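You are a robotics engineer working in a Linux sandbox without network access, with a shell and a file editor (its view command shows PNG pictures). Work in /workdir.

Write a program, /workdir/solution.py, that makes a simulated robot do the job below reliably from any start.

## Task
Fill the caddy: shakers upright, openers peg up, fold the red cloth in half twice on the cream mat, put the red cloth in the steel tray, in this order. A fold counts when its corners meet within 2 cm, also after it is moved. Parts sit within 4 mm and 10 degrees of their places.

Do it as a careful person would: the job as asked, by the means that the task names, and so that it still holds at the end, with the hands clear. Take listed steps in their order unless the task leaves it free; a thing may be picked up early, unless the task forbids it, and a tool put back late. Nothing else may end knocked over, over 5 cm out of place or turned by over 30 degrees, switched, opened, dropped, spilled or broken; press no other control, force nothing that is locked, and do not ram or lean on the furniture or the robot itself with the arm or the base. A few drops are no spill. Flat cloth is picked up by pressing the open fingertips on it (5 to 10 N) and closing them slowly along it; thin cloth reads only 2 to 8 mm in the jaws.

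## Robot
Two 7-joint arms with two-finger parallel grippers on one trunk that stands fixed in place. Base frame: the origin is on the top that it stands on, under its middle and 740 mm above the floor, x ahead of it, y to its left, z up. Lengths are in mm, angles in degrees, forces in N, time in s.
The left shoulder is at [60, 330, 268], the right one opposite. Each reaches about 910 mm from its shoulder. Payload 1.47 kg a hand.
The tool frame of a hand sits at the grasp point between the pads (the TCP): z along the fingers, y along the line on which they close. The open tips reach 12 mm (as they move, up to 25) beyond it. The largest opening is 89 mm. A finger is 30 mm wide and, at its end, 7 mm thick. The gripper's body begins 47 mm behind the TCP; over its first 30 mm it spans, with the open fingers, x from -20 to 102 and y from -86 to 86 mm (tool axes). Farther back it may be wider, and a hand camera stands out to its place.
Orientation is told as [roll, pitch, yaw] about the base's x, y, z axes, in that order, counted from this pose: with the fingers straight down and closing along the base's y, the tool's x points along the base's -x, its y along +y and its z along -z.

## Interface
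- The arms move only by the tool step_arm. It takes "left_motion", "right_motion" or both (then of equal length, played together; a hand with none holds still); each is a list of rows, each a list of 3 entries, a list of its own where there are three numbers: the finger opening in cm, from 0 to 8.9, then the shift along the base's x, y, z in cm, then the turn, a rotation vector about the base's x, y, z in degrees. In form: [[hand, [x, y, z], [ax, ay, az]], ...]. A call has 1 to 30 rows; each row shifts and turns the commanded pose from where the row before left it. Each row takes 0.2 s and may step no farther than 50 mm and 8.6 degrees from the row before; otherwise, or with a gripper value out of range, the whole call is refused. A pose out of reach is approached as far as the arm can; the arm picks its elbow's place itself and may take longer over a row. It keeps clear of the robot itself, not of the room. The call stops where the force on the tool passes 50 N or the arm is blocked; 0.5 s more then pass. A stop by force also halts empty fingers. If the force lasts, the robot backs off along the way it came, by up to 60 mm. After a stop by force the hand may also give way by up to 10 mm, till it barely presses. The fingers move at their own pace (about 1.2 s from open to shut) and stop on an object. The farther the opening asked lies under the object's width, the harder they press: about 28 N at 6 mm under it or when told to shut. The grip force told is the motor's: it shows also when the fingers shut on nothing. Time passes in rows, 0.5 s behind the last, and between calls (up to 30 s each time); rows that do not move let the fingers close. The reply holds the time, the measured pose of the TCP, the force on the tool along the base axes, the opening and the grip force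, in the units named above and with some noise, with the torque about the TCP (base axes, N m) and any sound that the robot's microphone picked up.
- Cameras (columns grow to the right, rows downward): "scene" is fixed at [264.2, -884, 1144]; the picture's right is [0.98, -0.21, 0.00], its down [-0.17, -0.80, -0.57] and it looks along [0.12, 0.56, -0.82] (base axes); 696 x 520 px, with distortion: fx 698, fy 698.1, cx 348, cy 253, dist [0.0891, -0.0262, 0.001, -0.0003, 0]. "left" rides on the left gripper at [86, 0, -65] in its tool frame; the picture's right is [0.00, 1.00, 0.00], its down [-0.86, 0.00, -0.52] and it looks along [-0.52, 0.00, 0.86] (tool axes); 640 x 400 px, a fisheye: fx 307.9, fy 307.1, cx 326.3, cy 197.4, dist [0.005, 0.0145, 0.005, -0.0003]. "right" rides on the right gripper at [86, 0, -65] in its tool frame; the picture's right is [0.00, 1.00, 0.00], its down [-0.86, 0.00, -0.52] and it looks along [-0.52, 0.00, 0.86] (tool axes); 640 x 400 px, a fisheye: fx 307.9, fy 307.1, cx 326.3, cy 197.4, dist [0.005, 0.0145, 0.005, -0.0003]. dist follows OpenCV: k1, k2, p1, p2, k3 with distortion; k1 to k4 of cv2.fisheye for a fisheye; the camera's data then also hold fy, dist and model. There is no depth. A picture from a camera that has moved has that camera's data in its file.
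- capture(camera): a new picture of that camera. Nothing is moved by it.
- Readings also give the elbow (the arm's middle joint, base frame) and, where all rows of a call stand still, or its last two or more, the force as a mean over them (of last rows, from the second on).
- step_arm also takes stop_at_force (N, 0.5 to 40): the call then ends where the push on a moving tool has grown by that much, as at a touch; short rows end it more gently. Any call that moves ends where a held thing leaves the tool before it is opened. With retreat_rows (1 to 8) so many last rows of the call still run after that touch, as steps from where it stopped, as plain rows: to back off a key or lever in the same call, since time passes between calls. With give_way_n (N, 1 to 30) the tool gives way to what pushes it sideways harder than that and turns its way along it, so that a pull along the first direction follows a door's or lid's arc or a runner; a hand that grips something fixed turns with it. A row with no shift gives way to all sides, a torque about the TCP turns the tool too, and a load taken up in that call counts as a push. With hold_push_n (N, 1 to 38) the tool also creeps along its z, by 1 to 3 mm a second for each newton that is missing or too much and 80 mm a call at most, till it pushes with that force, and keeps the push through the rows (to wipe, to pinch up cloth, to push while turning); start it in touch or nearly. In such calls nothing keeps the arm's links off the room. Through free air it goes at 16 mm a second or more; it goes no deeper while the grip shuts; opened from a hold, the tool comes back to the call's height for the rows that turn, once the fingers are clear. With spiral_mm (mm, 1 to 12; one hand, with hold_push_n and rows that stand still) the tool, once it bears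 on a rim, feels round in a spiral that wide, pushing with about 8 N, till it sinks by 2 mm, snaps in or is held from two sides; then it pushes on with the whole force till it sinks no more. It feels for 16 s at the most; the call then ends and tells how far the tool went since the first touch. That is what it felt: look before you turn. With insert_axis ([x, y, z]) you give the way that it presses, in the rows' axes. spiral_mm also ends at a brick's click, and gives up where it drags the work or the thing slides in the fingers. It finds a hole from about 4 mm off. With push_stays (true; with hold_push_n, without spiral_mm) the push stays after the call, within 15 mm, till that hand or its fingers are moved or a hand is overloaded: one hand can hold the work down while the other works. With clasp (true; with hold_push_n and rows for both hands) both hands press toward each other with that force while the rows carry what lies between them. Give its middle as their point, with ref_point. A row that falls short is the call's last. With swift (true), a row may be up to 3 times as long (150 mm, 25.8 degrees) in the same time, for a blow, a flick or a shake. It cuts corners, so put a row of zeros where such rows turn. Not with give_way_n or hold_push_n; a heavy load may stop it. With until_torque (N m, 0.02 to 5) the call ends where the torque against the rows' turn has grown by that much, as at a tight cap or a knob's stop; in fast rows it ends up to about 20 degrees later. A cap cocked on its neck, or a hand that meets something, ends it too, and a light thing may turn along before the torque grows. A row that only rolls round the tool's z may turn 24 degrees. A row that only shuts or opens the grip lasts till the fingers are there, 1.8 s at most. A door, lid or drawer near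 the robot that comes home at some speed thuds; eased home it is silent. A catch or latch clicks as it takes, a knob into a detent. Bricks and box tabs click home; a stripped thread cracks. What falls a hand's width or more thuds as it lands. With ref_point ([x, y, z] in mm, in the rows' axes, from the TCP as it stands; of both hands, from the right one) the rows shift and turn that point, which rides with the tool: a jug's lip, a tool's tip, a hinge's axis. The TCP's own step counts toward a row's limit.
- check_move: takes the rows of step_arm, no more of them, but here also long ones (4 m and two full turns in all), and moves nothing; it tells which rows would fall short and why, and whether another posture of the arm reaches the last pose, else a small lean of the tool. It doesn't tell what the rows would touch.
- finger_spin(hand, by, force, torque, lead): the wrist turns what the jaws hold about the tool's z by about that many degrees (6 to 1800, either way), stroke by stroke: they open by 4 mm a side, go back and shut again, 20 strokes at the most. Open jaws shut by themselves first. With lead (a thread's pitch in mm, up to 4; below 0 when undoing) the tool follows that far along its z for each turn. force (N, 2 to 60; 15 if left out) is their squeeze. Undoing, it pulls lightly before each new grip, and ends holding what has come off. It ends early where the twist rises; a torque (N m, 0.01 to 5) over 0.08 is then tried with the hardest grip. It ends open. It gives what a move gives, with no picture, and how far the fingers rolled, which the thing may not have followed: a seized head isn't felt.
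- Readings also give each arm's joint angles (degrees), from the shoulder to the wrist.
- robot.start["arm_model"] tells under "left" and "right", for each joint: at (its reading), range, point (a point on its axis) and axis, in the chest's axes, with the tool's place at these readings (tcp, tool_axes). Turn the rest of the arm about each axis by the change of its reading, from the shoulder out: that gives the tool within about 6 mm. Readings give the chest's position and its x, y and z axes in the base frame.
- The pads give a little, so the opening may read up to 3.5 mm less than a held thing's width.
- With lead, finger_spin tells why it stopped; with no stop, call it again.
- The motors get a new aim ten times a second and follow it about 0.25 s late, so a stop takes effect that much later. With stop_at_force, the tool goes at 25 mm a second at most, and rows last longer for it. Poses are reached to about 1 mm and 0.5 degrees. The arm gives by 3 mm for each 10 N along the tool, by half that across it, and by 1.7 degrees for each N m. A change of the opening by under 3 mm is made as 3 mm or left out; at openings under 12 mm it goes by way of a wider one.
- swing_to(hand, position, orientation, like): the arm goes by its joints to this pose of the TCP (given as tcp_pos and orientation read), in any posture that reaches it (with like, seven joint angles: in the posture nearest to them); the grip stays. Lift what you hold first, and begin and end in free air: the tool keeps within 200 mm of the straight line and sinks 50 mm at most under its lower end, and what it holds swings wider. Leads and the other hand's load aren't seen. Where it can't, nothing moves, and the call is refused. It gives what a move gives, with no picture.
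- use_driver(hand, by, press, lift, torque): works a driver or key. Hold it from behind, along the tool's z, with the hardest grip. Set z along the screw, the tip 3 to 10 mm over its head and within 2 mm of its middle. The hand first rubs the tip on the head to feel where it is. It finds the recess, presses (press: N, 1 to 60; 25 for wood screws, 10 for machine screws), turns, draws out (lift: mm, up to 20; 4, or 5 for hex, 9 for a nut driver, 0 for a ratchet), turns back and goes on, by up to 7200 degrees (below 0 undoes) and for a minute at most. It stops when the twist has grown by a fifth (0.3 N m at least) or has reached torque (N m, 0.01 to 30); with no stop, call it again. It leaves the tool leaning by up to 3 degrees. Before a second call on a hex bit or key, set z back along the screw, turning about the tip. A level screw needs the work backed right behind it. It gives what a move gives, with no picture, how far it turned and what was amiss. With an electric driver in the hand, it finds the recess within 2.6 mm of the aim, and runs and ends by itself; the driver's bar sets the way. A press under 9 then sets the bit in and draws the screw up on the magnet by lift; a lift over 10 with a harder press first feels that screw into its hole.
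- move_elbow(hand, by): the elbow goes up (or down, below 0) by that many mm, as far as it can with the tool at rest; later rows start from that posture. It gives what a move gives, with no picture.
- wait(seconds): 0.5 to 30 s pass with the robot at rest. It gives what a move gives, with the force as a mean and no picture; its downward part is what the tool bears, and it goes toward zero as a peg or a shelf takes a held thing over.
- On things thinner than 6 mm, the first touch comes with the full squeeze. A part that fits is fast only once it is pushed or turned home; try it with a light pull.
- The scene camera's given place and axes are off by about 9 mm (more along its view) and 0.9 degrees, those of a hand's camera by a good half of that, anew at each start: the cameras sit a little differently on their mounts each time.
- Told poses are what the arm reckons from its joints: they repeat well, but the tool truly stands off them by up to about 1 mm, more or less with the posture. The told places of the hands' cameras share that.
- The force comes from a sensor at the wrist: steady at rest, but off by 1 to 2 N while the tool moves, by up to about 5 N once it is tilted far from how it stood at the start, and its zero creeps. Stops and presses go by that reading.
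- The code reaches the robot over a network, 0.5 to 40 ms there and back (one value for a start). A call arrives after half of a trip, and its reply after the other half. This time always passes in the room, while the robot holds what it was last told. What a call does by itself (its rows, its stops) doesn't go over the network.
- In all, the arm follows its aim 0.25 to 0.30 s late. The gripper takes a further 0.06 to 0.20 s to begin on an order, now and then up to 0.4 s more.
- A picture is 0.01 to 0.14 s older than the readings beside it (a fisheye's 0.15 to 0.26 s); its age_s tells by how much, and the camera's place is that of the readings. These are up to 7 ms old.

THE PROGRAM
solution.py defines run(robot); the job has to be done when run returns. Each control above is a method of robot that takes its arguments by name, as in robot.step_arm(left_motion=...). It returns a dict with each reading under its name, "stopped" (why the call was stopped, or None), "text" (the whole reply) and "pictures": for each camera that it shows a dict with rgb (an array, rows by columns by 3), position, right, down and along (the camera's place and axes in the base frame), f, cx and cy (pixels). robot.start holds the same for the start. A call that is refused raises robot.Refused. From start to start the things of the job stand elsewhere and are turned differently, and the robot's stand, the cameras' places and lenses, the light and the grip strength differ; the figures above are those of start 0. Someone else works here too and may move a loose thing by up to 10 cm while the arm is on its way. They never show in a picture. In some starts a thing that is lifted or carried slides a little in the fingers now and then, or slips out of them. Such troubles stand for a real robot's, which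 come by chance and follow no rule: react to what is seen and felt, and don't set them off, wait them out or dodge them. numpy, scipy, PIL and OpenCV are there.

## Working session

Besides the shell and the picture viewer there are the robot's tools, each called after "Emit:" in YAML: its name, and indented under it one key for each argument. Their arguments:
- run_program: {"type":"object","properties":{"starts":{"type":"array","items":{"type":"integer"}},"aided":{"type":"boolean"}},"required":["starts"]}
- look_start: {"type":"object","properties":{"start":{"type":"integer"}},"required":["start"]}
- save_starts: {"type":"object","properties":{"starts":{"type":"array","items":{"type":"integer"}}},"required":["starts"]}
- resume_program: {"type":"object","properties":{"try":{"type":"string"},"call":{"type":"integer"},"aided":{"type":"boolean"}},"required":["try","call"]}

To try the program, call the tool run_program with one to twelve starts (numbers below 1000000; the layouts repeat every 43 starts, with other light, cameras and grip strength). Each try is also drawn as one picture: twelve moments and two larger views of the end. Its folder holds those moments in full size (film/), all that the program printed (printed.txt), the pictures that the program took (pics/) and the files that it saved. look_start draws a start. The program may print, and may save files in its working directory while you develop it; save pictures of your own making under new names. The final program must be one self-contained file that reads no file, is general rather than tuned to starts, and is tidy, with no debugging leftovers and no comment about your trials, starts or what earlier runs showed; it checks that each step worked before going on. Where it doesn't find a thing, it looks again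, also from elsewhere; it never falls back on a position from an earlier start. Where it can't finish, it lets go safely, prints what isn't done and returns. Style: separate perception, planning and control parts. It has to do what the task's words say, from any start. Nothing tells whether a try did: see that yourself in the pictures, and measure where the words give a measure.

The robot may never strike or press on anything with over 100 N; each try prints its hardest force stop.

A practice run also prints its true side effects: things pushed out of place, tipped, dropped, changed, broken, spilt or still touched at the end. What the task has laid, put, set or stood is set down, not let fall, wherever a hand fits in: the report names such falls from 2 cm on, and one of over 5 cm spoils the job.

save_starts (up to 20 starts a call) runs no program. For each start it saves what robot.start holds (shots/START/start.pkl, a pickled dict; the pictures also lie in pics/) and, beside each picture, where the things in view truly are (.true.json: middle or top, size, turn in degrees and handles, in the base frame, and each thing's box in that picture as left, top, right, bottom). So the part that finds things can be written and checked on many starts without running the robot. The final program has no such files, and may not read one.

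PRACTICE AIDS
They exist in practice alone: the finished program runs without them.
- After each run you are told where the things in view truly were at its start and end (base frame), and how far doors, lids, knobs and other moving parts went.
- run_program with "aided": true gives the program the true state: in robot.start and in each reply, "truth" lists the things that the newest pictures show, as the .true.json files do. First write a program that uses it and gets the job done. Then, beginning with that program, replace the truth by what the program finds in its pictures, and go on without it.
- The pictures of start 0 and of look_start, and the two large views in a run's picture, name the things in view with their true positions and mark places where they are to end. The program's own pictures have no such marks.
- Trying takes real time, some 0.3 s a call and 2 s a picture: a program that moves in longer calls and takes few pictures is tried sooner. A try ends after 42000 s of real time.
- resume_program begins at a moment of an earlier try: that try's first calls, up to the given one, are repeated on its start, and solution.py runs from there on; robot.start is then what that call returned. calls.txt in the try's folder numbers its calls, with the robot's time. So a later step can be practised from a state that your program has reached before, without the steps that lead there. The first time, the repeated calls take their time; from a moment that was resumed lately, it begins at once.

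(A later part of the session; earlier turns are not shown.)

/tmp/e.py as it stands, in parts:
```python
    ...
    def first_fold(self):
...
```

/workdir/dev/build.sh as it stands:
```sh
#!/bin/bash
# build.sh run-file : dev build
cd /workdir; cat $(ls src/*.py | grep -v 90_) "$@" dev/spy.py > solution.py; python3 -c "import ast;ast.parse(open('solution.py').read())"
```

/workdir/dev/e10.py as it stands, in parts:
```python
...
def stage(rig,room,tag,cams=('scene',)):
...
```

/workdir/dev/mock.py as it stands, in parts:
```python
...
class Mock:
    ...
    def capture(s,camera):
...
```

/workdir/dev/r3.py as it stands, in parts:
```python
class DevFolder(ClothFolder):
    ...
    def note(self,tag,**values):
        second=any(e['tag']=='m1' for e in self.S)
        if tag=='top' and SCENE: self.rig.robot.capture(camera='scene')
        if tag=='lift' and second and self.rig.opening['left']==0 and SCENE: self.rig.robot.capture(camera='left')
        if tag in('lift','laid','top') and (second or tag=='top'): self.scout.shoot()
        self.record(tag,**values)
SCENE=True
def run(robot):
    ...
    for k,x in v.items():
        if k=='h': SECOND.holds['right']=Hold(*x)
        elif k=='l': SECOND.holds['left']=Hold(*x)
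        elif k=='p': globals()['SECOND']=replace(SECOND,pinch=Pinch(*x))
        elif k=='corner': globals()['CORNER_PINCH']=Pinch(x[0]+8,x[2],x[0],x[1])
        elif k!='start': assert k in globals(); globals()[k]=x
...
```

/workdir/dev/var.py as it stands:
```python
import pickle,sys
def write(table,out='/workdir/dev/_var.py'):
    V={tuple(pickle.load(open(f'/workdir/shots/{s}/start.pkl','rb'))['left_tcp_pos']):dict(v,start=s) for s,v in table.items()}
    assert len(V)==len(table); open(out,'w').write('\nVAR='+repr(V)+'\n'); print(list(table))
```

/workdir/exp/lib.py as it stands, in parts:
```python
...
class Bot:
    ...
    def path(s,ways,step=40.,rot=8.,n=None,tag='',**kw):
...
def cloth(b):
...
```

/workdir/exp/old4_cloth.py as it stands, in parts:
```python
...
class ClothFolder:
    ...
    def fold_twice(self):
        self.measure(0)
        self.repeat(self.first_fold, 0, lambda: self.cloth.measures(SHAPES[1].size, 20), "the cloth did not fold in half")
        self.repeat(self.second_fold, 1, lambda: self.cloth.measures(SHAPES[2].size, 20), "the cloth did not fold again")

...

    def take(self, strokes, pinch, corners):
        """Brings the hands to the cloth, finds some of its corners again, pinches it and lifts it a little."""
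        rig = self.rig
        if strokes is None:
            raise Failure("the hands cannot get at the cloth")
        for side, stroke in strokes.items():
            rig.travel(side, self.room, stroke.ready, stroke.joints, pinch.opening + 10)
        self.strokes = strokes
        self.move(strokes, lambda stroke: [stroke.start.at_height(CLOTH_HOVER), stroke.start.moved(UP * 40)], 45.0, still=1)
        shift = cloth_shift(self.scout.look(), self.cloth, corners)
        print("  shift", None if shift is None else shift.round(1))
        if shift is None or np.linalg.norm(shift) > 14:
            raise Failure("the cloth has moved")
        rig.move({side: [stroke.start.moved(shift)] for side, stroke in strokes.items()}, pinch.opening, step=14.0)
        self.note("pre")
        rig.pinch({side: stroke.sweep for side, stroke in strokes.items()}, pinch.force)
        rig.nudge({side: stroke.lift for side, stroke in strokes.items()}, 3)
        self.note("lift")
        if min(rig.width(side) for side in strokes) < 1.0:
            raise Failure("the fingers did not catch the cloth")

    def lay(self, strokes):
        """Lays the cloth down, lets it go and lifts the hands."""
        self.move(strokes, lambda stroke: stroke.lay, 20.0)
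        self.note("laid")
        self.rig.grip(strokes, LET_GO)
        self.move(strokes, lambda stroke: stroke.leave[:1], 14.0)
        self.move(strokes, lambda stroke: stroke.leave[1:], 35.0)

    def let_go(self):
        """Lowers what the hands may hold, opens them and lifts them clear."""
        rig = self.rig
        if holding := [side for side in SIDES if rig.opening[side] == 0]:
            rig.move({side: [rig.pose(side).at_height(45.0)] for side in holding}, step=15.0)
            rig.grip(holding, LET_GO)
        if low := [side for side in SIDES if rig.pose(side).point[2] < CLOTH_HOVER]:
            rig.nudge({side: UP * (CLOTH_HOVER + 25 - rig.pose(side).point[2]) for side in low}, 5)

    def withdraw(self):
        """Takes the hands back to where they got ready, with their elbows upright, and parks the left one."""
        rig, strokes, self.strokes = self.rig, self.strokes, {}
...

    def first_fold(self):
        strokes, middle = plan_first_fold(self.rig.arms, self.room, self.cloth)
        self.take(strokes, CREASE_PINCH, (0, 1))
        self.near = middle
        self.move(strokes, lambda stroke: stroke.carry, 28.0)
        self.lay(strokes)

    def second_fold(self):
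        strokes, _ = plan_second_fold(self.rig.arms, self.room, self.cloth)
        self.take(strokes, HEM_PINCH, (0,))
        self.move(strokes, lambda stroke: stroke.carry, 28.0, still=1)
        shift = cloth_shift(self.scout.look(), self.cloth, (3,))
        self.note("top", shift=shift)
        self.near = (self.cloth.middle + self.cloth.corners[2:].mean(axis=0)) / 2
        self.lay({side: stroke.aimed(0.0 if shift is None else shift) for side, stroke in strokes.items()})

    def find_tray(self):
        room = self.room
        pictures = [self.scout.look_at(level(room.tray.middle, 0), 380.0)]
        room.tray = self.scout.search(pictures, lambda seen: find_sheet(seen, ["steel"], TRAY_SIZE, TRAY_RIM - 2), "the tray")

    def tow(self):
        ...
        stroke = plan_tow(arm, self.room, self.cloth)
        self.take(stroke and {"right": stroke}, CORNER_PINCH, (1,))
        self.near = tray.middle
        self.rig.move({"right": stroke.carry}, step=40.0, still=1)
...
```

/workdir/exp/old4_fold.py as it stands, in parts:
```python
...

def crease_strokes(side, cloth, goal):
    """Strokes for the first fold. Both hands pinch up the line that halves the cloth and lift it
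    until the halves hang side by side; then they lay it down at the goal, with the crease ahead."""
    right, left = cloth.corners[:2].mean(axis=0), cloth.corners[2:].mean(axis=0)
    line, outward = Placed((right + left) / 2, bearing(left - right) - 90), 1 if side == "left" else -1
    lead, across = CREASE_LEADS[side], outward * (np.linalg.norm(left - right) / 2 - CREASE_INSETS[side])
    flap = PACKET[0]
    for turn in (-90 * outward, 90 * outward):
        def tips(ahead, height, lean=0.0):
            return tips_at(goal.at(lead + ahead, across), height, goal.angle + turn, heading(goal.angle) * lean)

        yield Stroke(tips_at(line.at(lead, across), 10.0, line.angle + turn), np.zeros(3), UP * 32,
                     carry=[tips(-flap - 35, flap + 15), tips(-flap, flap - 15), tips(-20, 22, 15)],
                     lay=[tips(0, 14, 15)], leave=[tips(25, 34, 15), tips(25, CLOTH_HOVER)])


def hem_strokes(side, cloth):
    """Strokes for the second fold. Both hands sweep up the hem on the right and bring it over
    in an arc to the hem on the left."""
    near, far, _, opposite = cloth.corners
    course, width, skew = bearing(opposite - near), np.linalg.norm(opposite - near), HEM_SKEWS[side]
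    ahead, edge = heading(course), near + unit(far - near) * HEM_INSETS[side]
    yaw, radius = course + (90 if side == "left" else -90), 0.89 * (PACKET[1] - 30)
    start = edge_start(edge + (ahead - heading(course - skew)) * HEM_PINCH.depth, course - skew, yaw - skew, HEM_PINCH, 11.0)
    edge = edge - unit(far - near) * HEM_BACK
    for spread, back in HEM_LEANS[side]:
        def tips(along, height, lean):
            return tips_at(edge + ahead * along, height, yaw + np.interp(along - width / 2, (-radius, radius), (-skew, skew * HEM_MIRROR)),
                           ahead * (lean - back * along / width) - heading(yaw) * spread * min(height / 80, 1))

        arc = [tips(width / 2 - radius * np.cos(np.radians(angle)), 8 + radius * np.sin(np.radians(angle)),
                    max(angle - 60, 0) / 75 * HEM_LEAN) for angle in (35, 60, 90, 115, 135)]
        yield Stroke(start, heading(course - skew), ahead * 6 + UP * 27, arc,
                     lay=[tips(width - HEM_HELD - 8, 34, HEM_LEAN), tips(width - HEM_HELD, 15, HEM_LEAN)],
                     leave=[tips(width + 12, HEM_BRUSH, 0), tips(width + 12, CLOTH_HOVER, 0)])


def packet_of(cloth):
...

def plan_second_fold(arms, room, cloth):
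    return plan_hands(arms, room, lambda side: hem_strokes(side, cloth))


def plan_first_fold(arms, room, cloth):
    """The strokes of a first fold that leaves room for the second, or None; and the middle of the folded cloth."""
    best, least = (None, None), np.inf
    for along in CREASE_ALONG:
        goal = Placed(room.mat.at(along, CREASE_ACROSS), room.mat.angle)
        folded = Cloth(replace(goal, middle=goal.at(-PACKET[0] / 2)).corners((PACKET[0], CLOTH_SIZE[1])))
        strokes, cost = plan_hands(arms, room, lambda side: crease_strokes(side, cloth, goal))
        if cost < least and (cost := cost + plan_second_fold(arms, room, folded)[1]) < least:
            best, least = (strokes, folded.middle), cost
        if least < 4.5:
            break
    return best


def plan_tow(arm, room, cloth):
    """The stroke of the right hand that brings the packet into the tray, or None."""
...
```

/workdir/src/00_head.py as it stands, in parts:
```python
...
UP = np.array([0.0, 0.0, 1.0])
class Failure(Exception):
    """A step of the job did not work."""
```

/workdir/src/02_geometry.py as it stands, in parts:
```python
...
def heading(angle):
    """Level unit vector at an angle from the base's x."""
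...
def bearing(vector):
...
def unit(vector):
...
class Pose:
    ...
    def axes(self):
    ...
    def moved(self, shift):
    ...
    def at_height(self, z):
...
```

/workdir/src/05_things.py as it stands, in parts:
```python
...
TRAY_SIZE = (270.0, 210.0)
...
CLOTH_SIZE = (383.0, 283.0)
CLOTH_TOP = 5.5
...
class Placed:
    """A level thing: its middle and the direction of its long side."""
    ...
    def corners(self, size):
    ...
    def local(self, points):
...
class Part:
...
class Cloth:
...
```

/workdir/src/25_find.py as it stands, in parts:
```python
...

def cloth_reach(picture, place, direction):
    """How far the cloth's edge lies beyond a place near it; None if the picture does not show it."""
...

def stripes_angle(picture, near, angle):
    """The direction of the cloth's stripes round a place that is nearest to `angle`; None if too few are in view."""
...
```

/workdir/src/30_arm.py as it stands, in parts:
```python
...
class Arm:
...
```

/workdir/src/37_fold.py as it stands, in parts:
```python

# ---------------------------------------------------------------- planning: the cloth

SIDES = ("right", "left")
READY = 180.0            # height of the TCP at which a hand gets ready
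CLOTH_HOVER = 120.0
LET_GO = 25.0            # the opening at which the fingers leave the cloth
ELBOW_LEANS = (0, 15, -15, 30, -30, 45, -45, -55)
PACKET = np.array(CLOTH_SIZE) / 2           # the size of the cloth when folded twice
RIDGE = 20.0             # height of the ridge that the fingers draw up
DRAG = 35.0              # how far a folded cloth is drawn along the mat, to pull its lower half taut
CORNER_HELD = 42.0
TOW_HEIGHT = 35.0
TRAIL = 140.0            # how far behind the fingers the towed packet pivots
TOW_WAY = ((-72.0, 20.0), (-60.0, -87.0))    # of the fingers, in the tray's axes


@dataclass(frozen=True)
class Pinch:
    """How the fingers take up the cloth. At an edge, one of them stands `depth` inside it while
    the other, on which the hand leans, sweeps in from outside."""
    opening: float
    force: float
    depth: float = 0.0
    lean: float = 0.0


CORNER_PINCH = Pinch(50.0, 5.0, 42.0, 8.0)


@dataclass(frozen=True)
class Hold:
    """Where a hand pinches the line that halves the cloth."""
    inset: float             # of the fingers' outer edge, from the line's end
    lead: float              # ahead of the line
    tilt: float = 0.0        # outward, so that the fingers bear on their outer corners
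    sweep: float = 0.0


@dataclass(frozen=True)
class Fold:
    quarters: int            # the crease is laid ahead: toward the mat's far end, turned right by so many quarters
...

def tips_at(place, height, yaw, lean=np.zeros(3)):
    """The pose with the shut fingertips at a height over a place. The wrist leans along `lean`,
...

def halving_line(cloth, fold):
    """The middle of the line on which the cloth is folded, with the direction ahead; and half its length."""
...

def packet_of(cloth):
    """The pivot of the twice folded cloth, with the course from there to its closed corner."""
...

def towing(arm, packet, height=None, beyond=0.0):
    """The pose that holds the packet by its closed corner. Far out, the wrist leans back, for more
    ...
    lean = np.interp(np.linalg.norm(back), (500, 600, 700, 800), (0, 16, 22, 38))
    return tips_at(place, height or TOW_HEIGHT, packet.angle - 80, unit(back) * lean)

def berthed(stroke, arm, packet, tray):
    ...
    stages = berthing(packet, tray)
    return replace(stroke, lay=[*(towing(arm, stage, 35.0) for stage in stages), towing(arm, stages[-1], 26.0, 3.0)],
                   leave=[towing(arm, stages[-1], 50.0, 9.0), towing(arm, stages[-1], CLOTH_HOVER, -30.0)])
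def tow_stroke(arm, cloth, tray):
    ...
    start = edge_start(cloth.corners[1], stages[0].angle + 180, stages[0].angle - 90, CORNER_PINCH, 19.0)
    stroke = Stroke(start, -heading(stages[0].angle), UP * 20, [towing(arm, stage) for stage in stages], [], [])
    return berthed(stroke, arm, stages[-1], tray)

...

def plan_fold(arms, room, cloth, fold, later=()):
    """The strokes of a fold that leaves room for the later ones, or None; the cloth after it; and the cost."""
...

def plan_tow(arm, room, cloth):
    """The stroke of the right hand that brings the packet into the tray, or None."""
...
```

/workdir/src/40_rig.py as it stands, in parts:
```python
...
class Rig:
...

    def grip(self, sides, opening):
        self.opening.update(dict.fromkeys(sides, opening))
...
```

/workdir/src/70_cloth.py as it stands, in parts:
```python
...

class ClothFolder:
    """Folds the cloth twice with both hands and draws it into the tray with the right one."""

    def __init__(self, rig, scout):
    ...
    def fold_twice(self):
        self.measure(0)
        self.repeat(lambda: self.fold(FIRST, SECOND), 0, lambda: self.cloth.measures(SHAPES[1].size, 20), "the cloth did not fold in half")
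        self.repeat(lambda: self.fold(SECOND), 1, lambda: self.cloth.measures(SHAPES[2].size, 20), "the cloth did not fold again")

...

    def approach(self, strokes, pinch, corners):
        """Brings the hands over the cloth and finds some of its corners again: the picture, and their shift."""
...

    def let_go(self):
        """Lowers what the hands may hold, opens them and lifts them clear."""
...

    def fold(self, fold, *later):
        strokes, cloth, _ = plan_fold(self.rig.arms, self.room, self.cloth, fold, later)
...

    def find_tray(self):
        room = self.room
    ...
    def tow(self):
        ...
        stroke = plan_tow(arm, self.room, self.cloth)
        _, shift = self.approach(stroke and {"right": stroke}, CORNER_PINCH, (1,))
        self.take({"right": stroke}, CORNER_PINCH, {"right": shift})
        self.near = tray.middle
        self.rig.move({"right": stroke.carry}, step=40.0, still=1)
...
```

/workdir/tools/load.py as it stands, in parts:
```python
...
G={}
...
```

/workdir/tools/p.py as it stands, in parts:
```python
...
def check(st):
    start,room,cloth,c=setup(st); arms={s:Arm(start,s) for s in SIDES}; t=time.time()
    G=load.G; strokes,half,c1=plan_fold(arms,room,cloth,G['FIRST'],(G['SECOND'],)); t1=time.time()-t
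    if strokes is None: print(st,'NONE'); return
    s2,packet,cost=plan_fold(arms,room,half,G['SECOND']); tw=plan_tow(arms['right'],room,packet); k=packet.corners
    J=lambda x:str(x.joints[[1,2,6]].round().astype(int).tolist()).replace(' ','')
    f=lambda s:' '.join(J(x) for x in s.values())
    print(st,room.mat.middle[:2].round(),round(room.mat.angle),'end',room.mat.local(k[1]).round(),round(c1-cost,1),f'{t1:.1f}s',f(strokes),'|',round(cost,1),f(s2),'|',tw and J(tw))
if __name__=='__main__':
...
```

View /workdir/view/a.png

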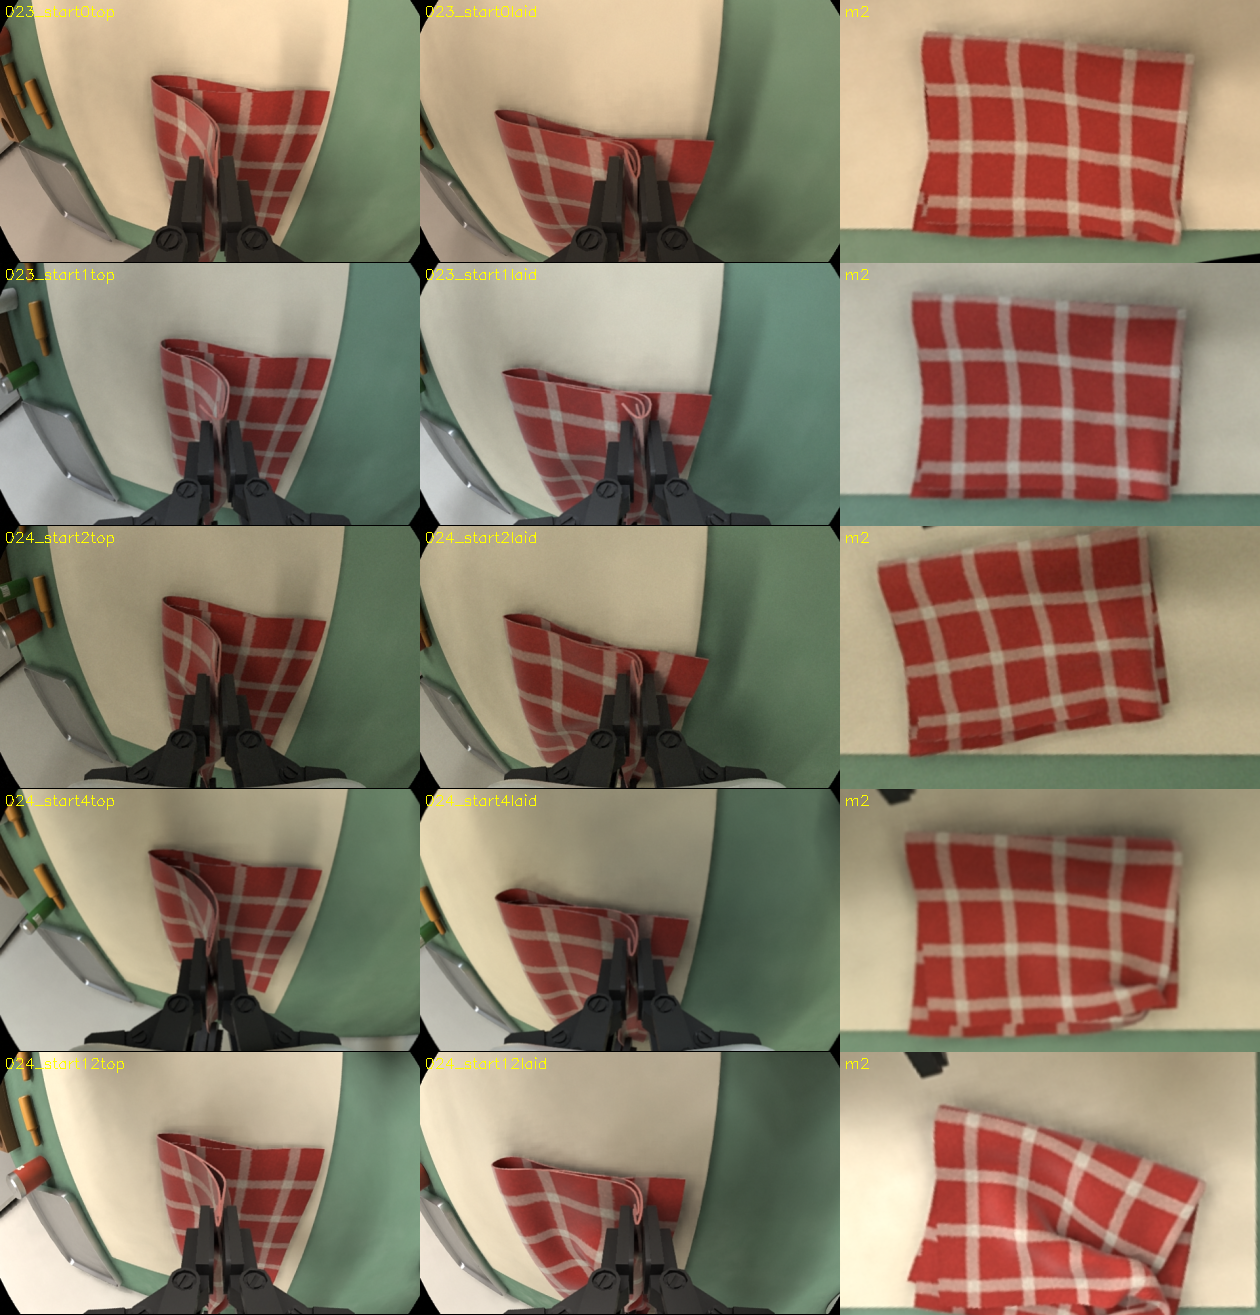

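```bash
cd /workdir; python3 - <<'E'
import sys,re; sys.path.insert(0,'tools')
from ed import sub
s=open('src/37_fold.py').read()
head='''

# ---------------------------------------------------------------- planning: the cloth

SIDES = ("right", "left")
READY = 180.0            # height of the TCP at which a hand gets ready
CLOTH_HOVER = 120.0
LET_GO = 25.0            # the opening at which the fingers leave the cloth
ELBOW_LEANS = (0, 15, -15, 30, -30, 45, -45, -55)
PACKET = np.array(CLOTH_SIZE) / 2            # the size of the cloth when folded twice

# The first fold. Its crease is laid ahead of the mat's middle and a little to the left, which
# leaves some bare mat on the right for the fingers that begin the second fold.
CREASE_PLACES = (120.0, 90.0, 150.0, 180.0, 60.0)
CREASE_ASIDE = 10.0
CREASE_INSETS = {"right": 15.0, "left": 28.0}    # of the pinches, from the ends of the line that halves the cloth
CREASE_LEADS = {"right": -1.5, "left": 5.0}      # and ahead of that line
RIDGE = 20.0             # height of the ridge that the fingers draw up
DRAG = 35.0              # how far the cloth is drawn along the mat, to pull its lower half taut

# The second fold.
HEM_PLACES = {"right": 26.0, "left": 171.0}      # of the pinches, from the hem's open end
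HEM_LEANS = {"right": ((0, 0), (12, 0)), "left": ((0, 0), (12, 12), (14, 22))}   # apart and back, where room is short
HEM_HELD = 33.0          # how much of the hem the fingers take in
HEM_DRIFT = 3.0          # how far the hem slides toward its closed end on being pinched
PAT = (9.0, 10.0, 5.0)

# The way into the tray.
CORNER_HELD = 42.0
TRAIL = 140.0            # how far behind the fingers the towed packet pivots
TOW_WAY = ((-72.0, 20.0), (-60.0, -87.0))        # of the fingers, in the tray's axes
TOW_HEIGHT = 35.0
RIM_HEIGHT = 70.0        # of the fingers over the tray's rim, so that what hangs from them clears it


@dataclass(frozen=True)
class Pinch:
    """How the fingers take up the cloth. At an edge, one of them stands `depth` inside it while
    the other, on which the hand leans, sweeps in from outside."""
    opening: float
    force: float
    depth: float = 0.0
    lean: float = 0.0


CREASE_PINCH = Pinch(48.0, 7.0)
HEM_PINCH = Pinch(48.0, 6.0, 36.0, 4.0)
CORNER_PINCH = Pinch(50.0, 5.0, 42.0, 8.0)


@dataclass(frozen=True)
class Stroke:
    """What one hand does with the cloth."""
    start: Pose                  # with the open fingertips just over the cloth
    sweep: np.ndarray            # the direction toward the finger that stands still, or zeros
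    lift: np.ndarray             # the first shift with the cloth in the fingers
    carry: list
    lay: list
    leave: list                  # out of the cloth, and up
    ready: Pose = None
    joints: np.ndarray = None    # the posture at `ready`

    def aimed(self, shift):
        """The stroke with the place where it lays the cloth shifted."""
        return replace(self, lay=[pose.moved(shift) for pose in self.lay], leave=[pose.moved(shift) for pose in self.leave])


'''
mid=s[s.index('def tips_at'):s.index('def halving_line')]
new='''def crease_strokes(side, cloth, goal):
    """Strokes for the first fold. Both hands pinch up the line that halves the cloth and lift it until
    the halves hang side by side. Then they lay it down at the goal, so flatly that the hems trail."""
    right, left = cloth.corners[:2].mean(axis=0), cloth.corners[2:].mean(axis=0)
    line, outward = Placed((right + left) / 2, bearing(left - right) - 90), 1 if side == "left" else -1
    across, hang = outward * (np.linalg.norm(left - right) / 2 - CREASE_INSETS[side]), PACKET[0] - RIDGE
    for turn in (-90 * outward, 90 * outward):
        def tips(axes, ahead, height, lean=0.0):
            return tips_at(axes.at(CREASE_LEADS[side] + ahead, across), height, axes.angle + turn, heading(axes.angle) * lean)

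        yield Stroke(tips(line, 0, CLOTH_TOP + 4), np.zeros(3), UP * 32, carry=[tips(goal, -DRAG - hang - 50, hang + 40)],
                     lay=[tips(goal, 20 - DRAG - hang, hang - 5), tips(goal, -DRAG - 0.55 * hang, 0.84 * hang),
                          tips(goal, -DRAG - RIDGE, 22, 15), tips(goal, 0, 14, 15)],
                     leave=[tips(goal, 25, 34, 15), tips(goal, 25, CLOTH_HOVER)])


def hem_strokes(side, cloth):
    """Strokes for the second fold. Both hands sweep up the hem on the right and bring it over in an
    arc to the hem on the left. There they open, and one finger of each brushes it flat."""
    near, far, _, opposite = cloth.corners
    course, width = bearing(opposite - near), np.linalg.norm(opposite - near)
    ahead, inward, radius = heading(course), unit(far - near), 0.89 * (PACKET[1] - 30)
    edge, yaw = near + inward * HEM_PLACES[side], course + (90 if side == "left" else -90)
    for spread, back in HEM_LEANS[side]:
        def tips(along, height, lean, aside=0.0):
            lean = ahead * (lean - back * along / width) - heading(yaw) * spread * min(height / 80, 1)
            return tips_at(edge + ahead * along - inward * (HEM_DRIFT + aside), height, yaw, lean)

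        arc = [tips(width / 2 - radius * np.cos(np.radians(angle)), 8 + radius * np.sin(np.radians(angle)), max(angle - 60, 0) / 5)
               for angle in (35, 60, 90, 115, 135)]
        pat = PAT[0], PAT[1] * (side == "right")
        yield Stroke(edge_start(edge, course, yaw, HEM_PINCH, 11.0), ahead, ahead * 6 + UP * 27, arc,
                     lay=[tips(width - HEM_HELD - 8, 34, 15), tips(width - HEM_HELD, 15, 15)],
                     leave=[tips(width + pat[0], 18, 0, pat[1]), tips(width + pat[0], CLOTH_HOVER, 0, pat[1])])


'''
rest=s[s.index('def packet_of'):s.index('def plan_fold')]
plan='''def plan_second_fold(arms, room, cloth):
    return plan_hands(arms, room, lambda side: hem_strokes(side, cloth))


def plan_first_fold(arms, room, cloth):
    """The strokes of a first fold that leaves room for the second, or None; and the middle of the cloth after it."""
    best, least = (None, cloth.middle), np.inf
    for place in CREASE_PLACES:
        goal = replace(room.mat, middle=room.mat.at(place, CREASE_ASIDE))
        halved = Cloth(replace(goal, middle=goal.at(RIDGE - PACKET[0] / 2)).corners((PACKET[0], CLOTH_SIZE[1])))
        strokes, cost = plan_hands(arms, room, lambda side: crease_strokes(side, cloth, goal))
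        if cost < least and (cost := cost + plan_second_fold(arms, room, halved)[1]) < least:
            best, least = (strokes, halved.middle), cost
        if least < 4.5:
            break
    return best


'''
open('src/37_fold.py','w').write(head+mid+new+rest+plan+s[s.index('def plan_tow'):])
sub('src/37_fold.py','def towing(arm, packet, height=None, beyond=0.0):','def towing(arm, packet, height, beyond=0.0):')
sub('src/37_fold.py','height or TOW_HEIGHT','height')
sub('src/37_fold.py','towing(arm, stage, 35.0)','towing(arm, stage, TOW_HEIGHT)')
sub('src/37_fold.py','''    stroke = Stroke(start, -heading(stages[0].angle), UP * 20, [towing(arm, stage) for stage in stages], [], [])
''','''    before_rim = [tray.local(stage.at(TRAIL))[1] - TRAY_SIZE[1] / 2 for stage in stages]
    heights = np.interp(before_rim, (-120, -50, 45, 105), (TOW_HEIGHT, RIM_HEIGHT, RIM_HEIGHT, TOW_HEIGHT + 10))
    stroke = Stroke(start, -heading(stages[0].angle), UP * 20, [towing(arm, *step) for step in zip(stages, heights)], [], [])
''')
sub('src/40_rig.py','''    def grip(self, sides, opening):''','''    def press(self, sides, force):
        """Presses the fingertips down for a moment."""
        self._play({side: [self._row(side)] * 6 for side in sides}, hold_push_n=force)

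    def grip(self, sides, opening):''')
c=open('src/70_cloth.py').read()
a,b=c.index('    def fold(self, fold'),c.index('    def find_tray')
c=c[:a]+'''    def first_fold(self):
        strokes, middle = plan_first_fold(self.rig.arms, self.room, self.cloth)
        self.take(strokes, CREASE_PINCH, (0, 1))
        self.near = middle
        self.move(strokes, lambda stroke: stroke.carry, 28.0, still=2)
        self.note("top")
        self.lay(strokes)

    def second_fold(self):
        strokes, _ = plan_second_fold(self.rig.arms, self.room, self.cloth)
        self.take(strokes, HEM_PINCH, (0,))
        if self.rig.width("right") < TWO_LAYERS:
            self.put_back(strokes)
            raise Failure("the fingers caught one layer only")
        self.near = (self.cloth.middle + self.cloth.corners[2:].mean(axis=0)) / 2
        self.move(strokes, lambda stroke: stroke.carry, 28.0, still=1)
        shift = cloth_shift(self.scout.look(), self.cloth, (3,))
        self.note("top", shift=shift)
        self.lay({side: stroke.aimed(0.0 if shift is None else shift) for side, stroke in strokes.items()}, pat=True)

'''+c[b:]
a,b=c.index('    def approach('),c.index('    def let_go')
c=c[:a]+'''    def take(self, strokes, pinch, corners):
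        """Brings the hands over the cloth, finds some of its corners again, pinches it and lifts it a little."""
        rig = self.rig
        if strokes is None:
            raise Failure("the hands cannot get at the cloth")
        for side, stroke in strokes.items():
            rig.travel(side, self.room, stroke.ready, stroke.joints, pinch.opening + 10)
        self.strokes = strokes
        self.move(strokes, lambda stroke: [stroke.start.at_height(CLOTH_HOVER), stroke.start.moved(UP * 40)], 45.0, still=1)
        shift = cloth_shift(self.scout.look(), self.cloth, corners)
        print("  shift", None if shift is None else shift.round(1))
        if shift is None or np.linalg.norm(shift) > 14:
            raise Failure("the cloth has moved")
        rig.move({side: [stroke.start.moved(shift)] for side, stroke in strokes.items()}, pinch.opening, step=14.0)
        self.note("pre")
        rig.pinch({side: stroke.sweep for side, stroke in strokes.items()}, pinch.force)
        rig.nudge({side: stroke.lift for side, stroke in strokes.items()}, 3)
        self.note("lift")
        if min(rig.width(side) for side in strokes) < 1.0:
            self.put_back(strokes)
            raise Failure("the fingers did not catch the cloth")

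    def put_back(self, strokes):
        """Spreads what was just pinched up out again."""
        self.rig.nudge({side: UP * 4 - stroke.lift - stroke.sweep * 6 for side, stroke in strokes.items()}, 3)
        self.rig.move({side: [stroke.start.moved(UP * 3)] for side, stroke in strokes.items()}, 60.0, step=5.0, still=2)

    def lay(self, strokes, pat=False):
        """Lays the cloth down, lets it go, perhaps pats it flat, and lifts the hands."""
        self.move(strokes, lambda stroke: stroke.lay, 20.0)
        self.note("laid")
        self.rig.grip(strokes, LET_GO)
        self.move(strokes, lambda stroke: stroke.leave[:1], 14.0)
        if pat:
            self.note("open")
            self.rig.press(strokes, PAT[2])
            self.note("pat")
        self.move(strokes, lambda stroke: stroke.leave[1:], 35.0)

'''+c[b:]
c=c.replace('lambda: self.fold(FIRST, SECOND)','self.first_fold').replace('lambda: self.fold(SECOND)','self.second_fold')
c=c.replace('''        _, shift = self.approach(stroke and {"right": stroke}, CORNER_PINCH, (1,))
        self.take({"right": stroke}, CORNER_PINCH, {"right": shift})
''','''        self.take(stroke and {"right": stroke}, CORNER_PINCH, (1,))
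''')
c=c.replace('''

class ClothFolder''','''TWO_LAYERS = 4.0         # the least that the jaws read with a ridge of both layers in them


class ClothFolder''',1)
open('src/70_cloth.py','w').write(c)
f=open('src/25_find.py').read(); a,b=f.index('def cloth_reach'),f.index('def stripes_angle'); open('src/25_find.py','w').write(f[:a]+f[b:])
sub('dev/r3.py','''        if k=='h': SECOND.holds['right']=Hold(*x)
        elif k=='l': SECOND.holds['left']=Hold(*x)
        elif k=='p': globals()['SECOND']=replace(SECOND,pinch=Pinch(*x))
''','''        if k=='ir': HEM_PLACES['right']=x
        elif k=='il': HEM_PLACES['left']=x
        elif k=='hem': globals()['HEM_PINCH']=Pinch(*x)
''')
sub('dev/r3.py',"        if tag=='top' and SCENE: self.rig.robot.capture(camera='scene')\n        if tag=='lift' and second and self.rig.opening['left']==0 and SCENE: self.rig.robot.capture(camera='left')\n        if tag in('lift','laid','top') and (second or tag=='top'): self.scout.shoot()","        if tag in('lift','laid','pat') and second: self.scout.shoot()")
sub('tools/p.py',"strokes,half,c1=plan_fold(arms,room,cloth,G['FIRST'],(G['SECOND'],)); t1=time.time()-t","strokes,mid=plan_first_fold(arms,room,cloth); t1=time.time()-t; half=Cloth(Placed(mid,room.mat.angle).corners((191,283))); packet=Cloth(Placed(mid+heading(room.mat.angle+90)*70,room.mat.angle).corners((191,141))); c1=0")
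sub('tools/p.py',"s2,packet,cost=plan_fold(arms,room,half,G['SECOND'])","s2,cost=plan_second_fold(arms,room,half)")
sub('tools/p.py',"round(c1-cost,1),","")
E
sed -n 14,20p src/70_cloth.py; (python3 tools/p.py 0 2 5 14 > /tmp/a.txt 2>&1 &); python3 tools/p.py 22 4 9 13; sleep 5; cat /tmp/a.txt
```

```text
SHAPES = (Shape(CLOTH_SIZE, CLOTH_TOP, 410.0, 90.0), Shape((PACKET[0], CLOTH_SIZE[1]), 8.0, 350.0, 0.0),
          Shape(tuple(PACKET), 11.0, 300.0, 90.0))
TWO_LAYERS = 4.0         # the least that the jaws read with a ridge of both layers in them


class ClothFolder:
    """Folds the cloth twice with both hands and draws it into the tray with the right one."""
22 [429. -70.] 0 end [110.  10.] 8.4s [-16,-5,93] [-6,-3,94] | 2.2 [-36,-44,-103] [49,51,63] | [17,-2,-23]
4 [353. -29.] 45 end [200.  10.] 21.2s [0,-4,67] [-34,1,8] | 3.6 [40,88,-116] [16,0,76] | [29,-2,-52]
9 [282. -29.] 45 end [170.   9.] 15.3s [-16,-5,73] [-42,2,20] | 5.2 [-24,-62,-119] [4,0,84] | [15,-2,-46]
13 [282.  42.] 45 end [200.  10.] 15.4s [-3,-4,78] [-76,37,115] | 4.3 [9,81,-127] [-2,-1,73] | [32,-2,-43]
0 [429.  30.] 0 end [140.  10.] 5.1s [-12,-5,94] [-12,-5,93] | 2.2 [-12,0,-100] [52,71,63] | [33,-3,-18]
2 [429. -20.] 0 end [140.  10.] 5.3s [-10,-5,93] [-5,-3,93] | 2.2 [-16,2,-100] [58,71,65] | [27,-3,-21]
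5 [379. -20.] 0 end [140.  10.] 4.0s [-22,-7,94] [-15,-5,94] | 2.2 [-26,6,-103] [51,72,70] | [19,-3,-18]
14 [379.  30.] 0 end [140.  10.] 3.1s [-18,-6,94] [-21,-7,94] | 2.2 [-21,3,-101] [47,75,68] | [25,-3,-14]
```

```bash
cd /workdir; python3 - <<'E'
import sys; sys.path.insert(0,'dev')
import var
var.write({0:dict(ir=22),1:dict(ir=26,PAT=(9,0,5)),2:dict(ir=30),3:dict(ir=22,PAT=(9,5,3),RIM_HEIGHT=60.),4:dict(ir=26),5:dict(ir=18,PAT=(9,3,5),RIM_HEIGHT=85.),
9:dict(ir=22,PAT=(5,8,5)),12:dict(ir=30,PAT=(9,15,8)),13:dict(ir=26,RIM_HEIGHT=85.),14:dict(ir=26,PAT=(13,10,5),RIM_HEIGHT=60.),22:dict(ir=22,HEM_HELD=28.),23:dict(ir=26,HEM_HELD=28.)})
E
dev/build.sh dev/r3.py dev/_var.py
```

```text
[0, 1, 2, 3, 4, 5, 9, 12, 13, 14, 22, 23]
```

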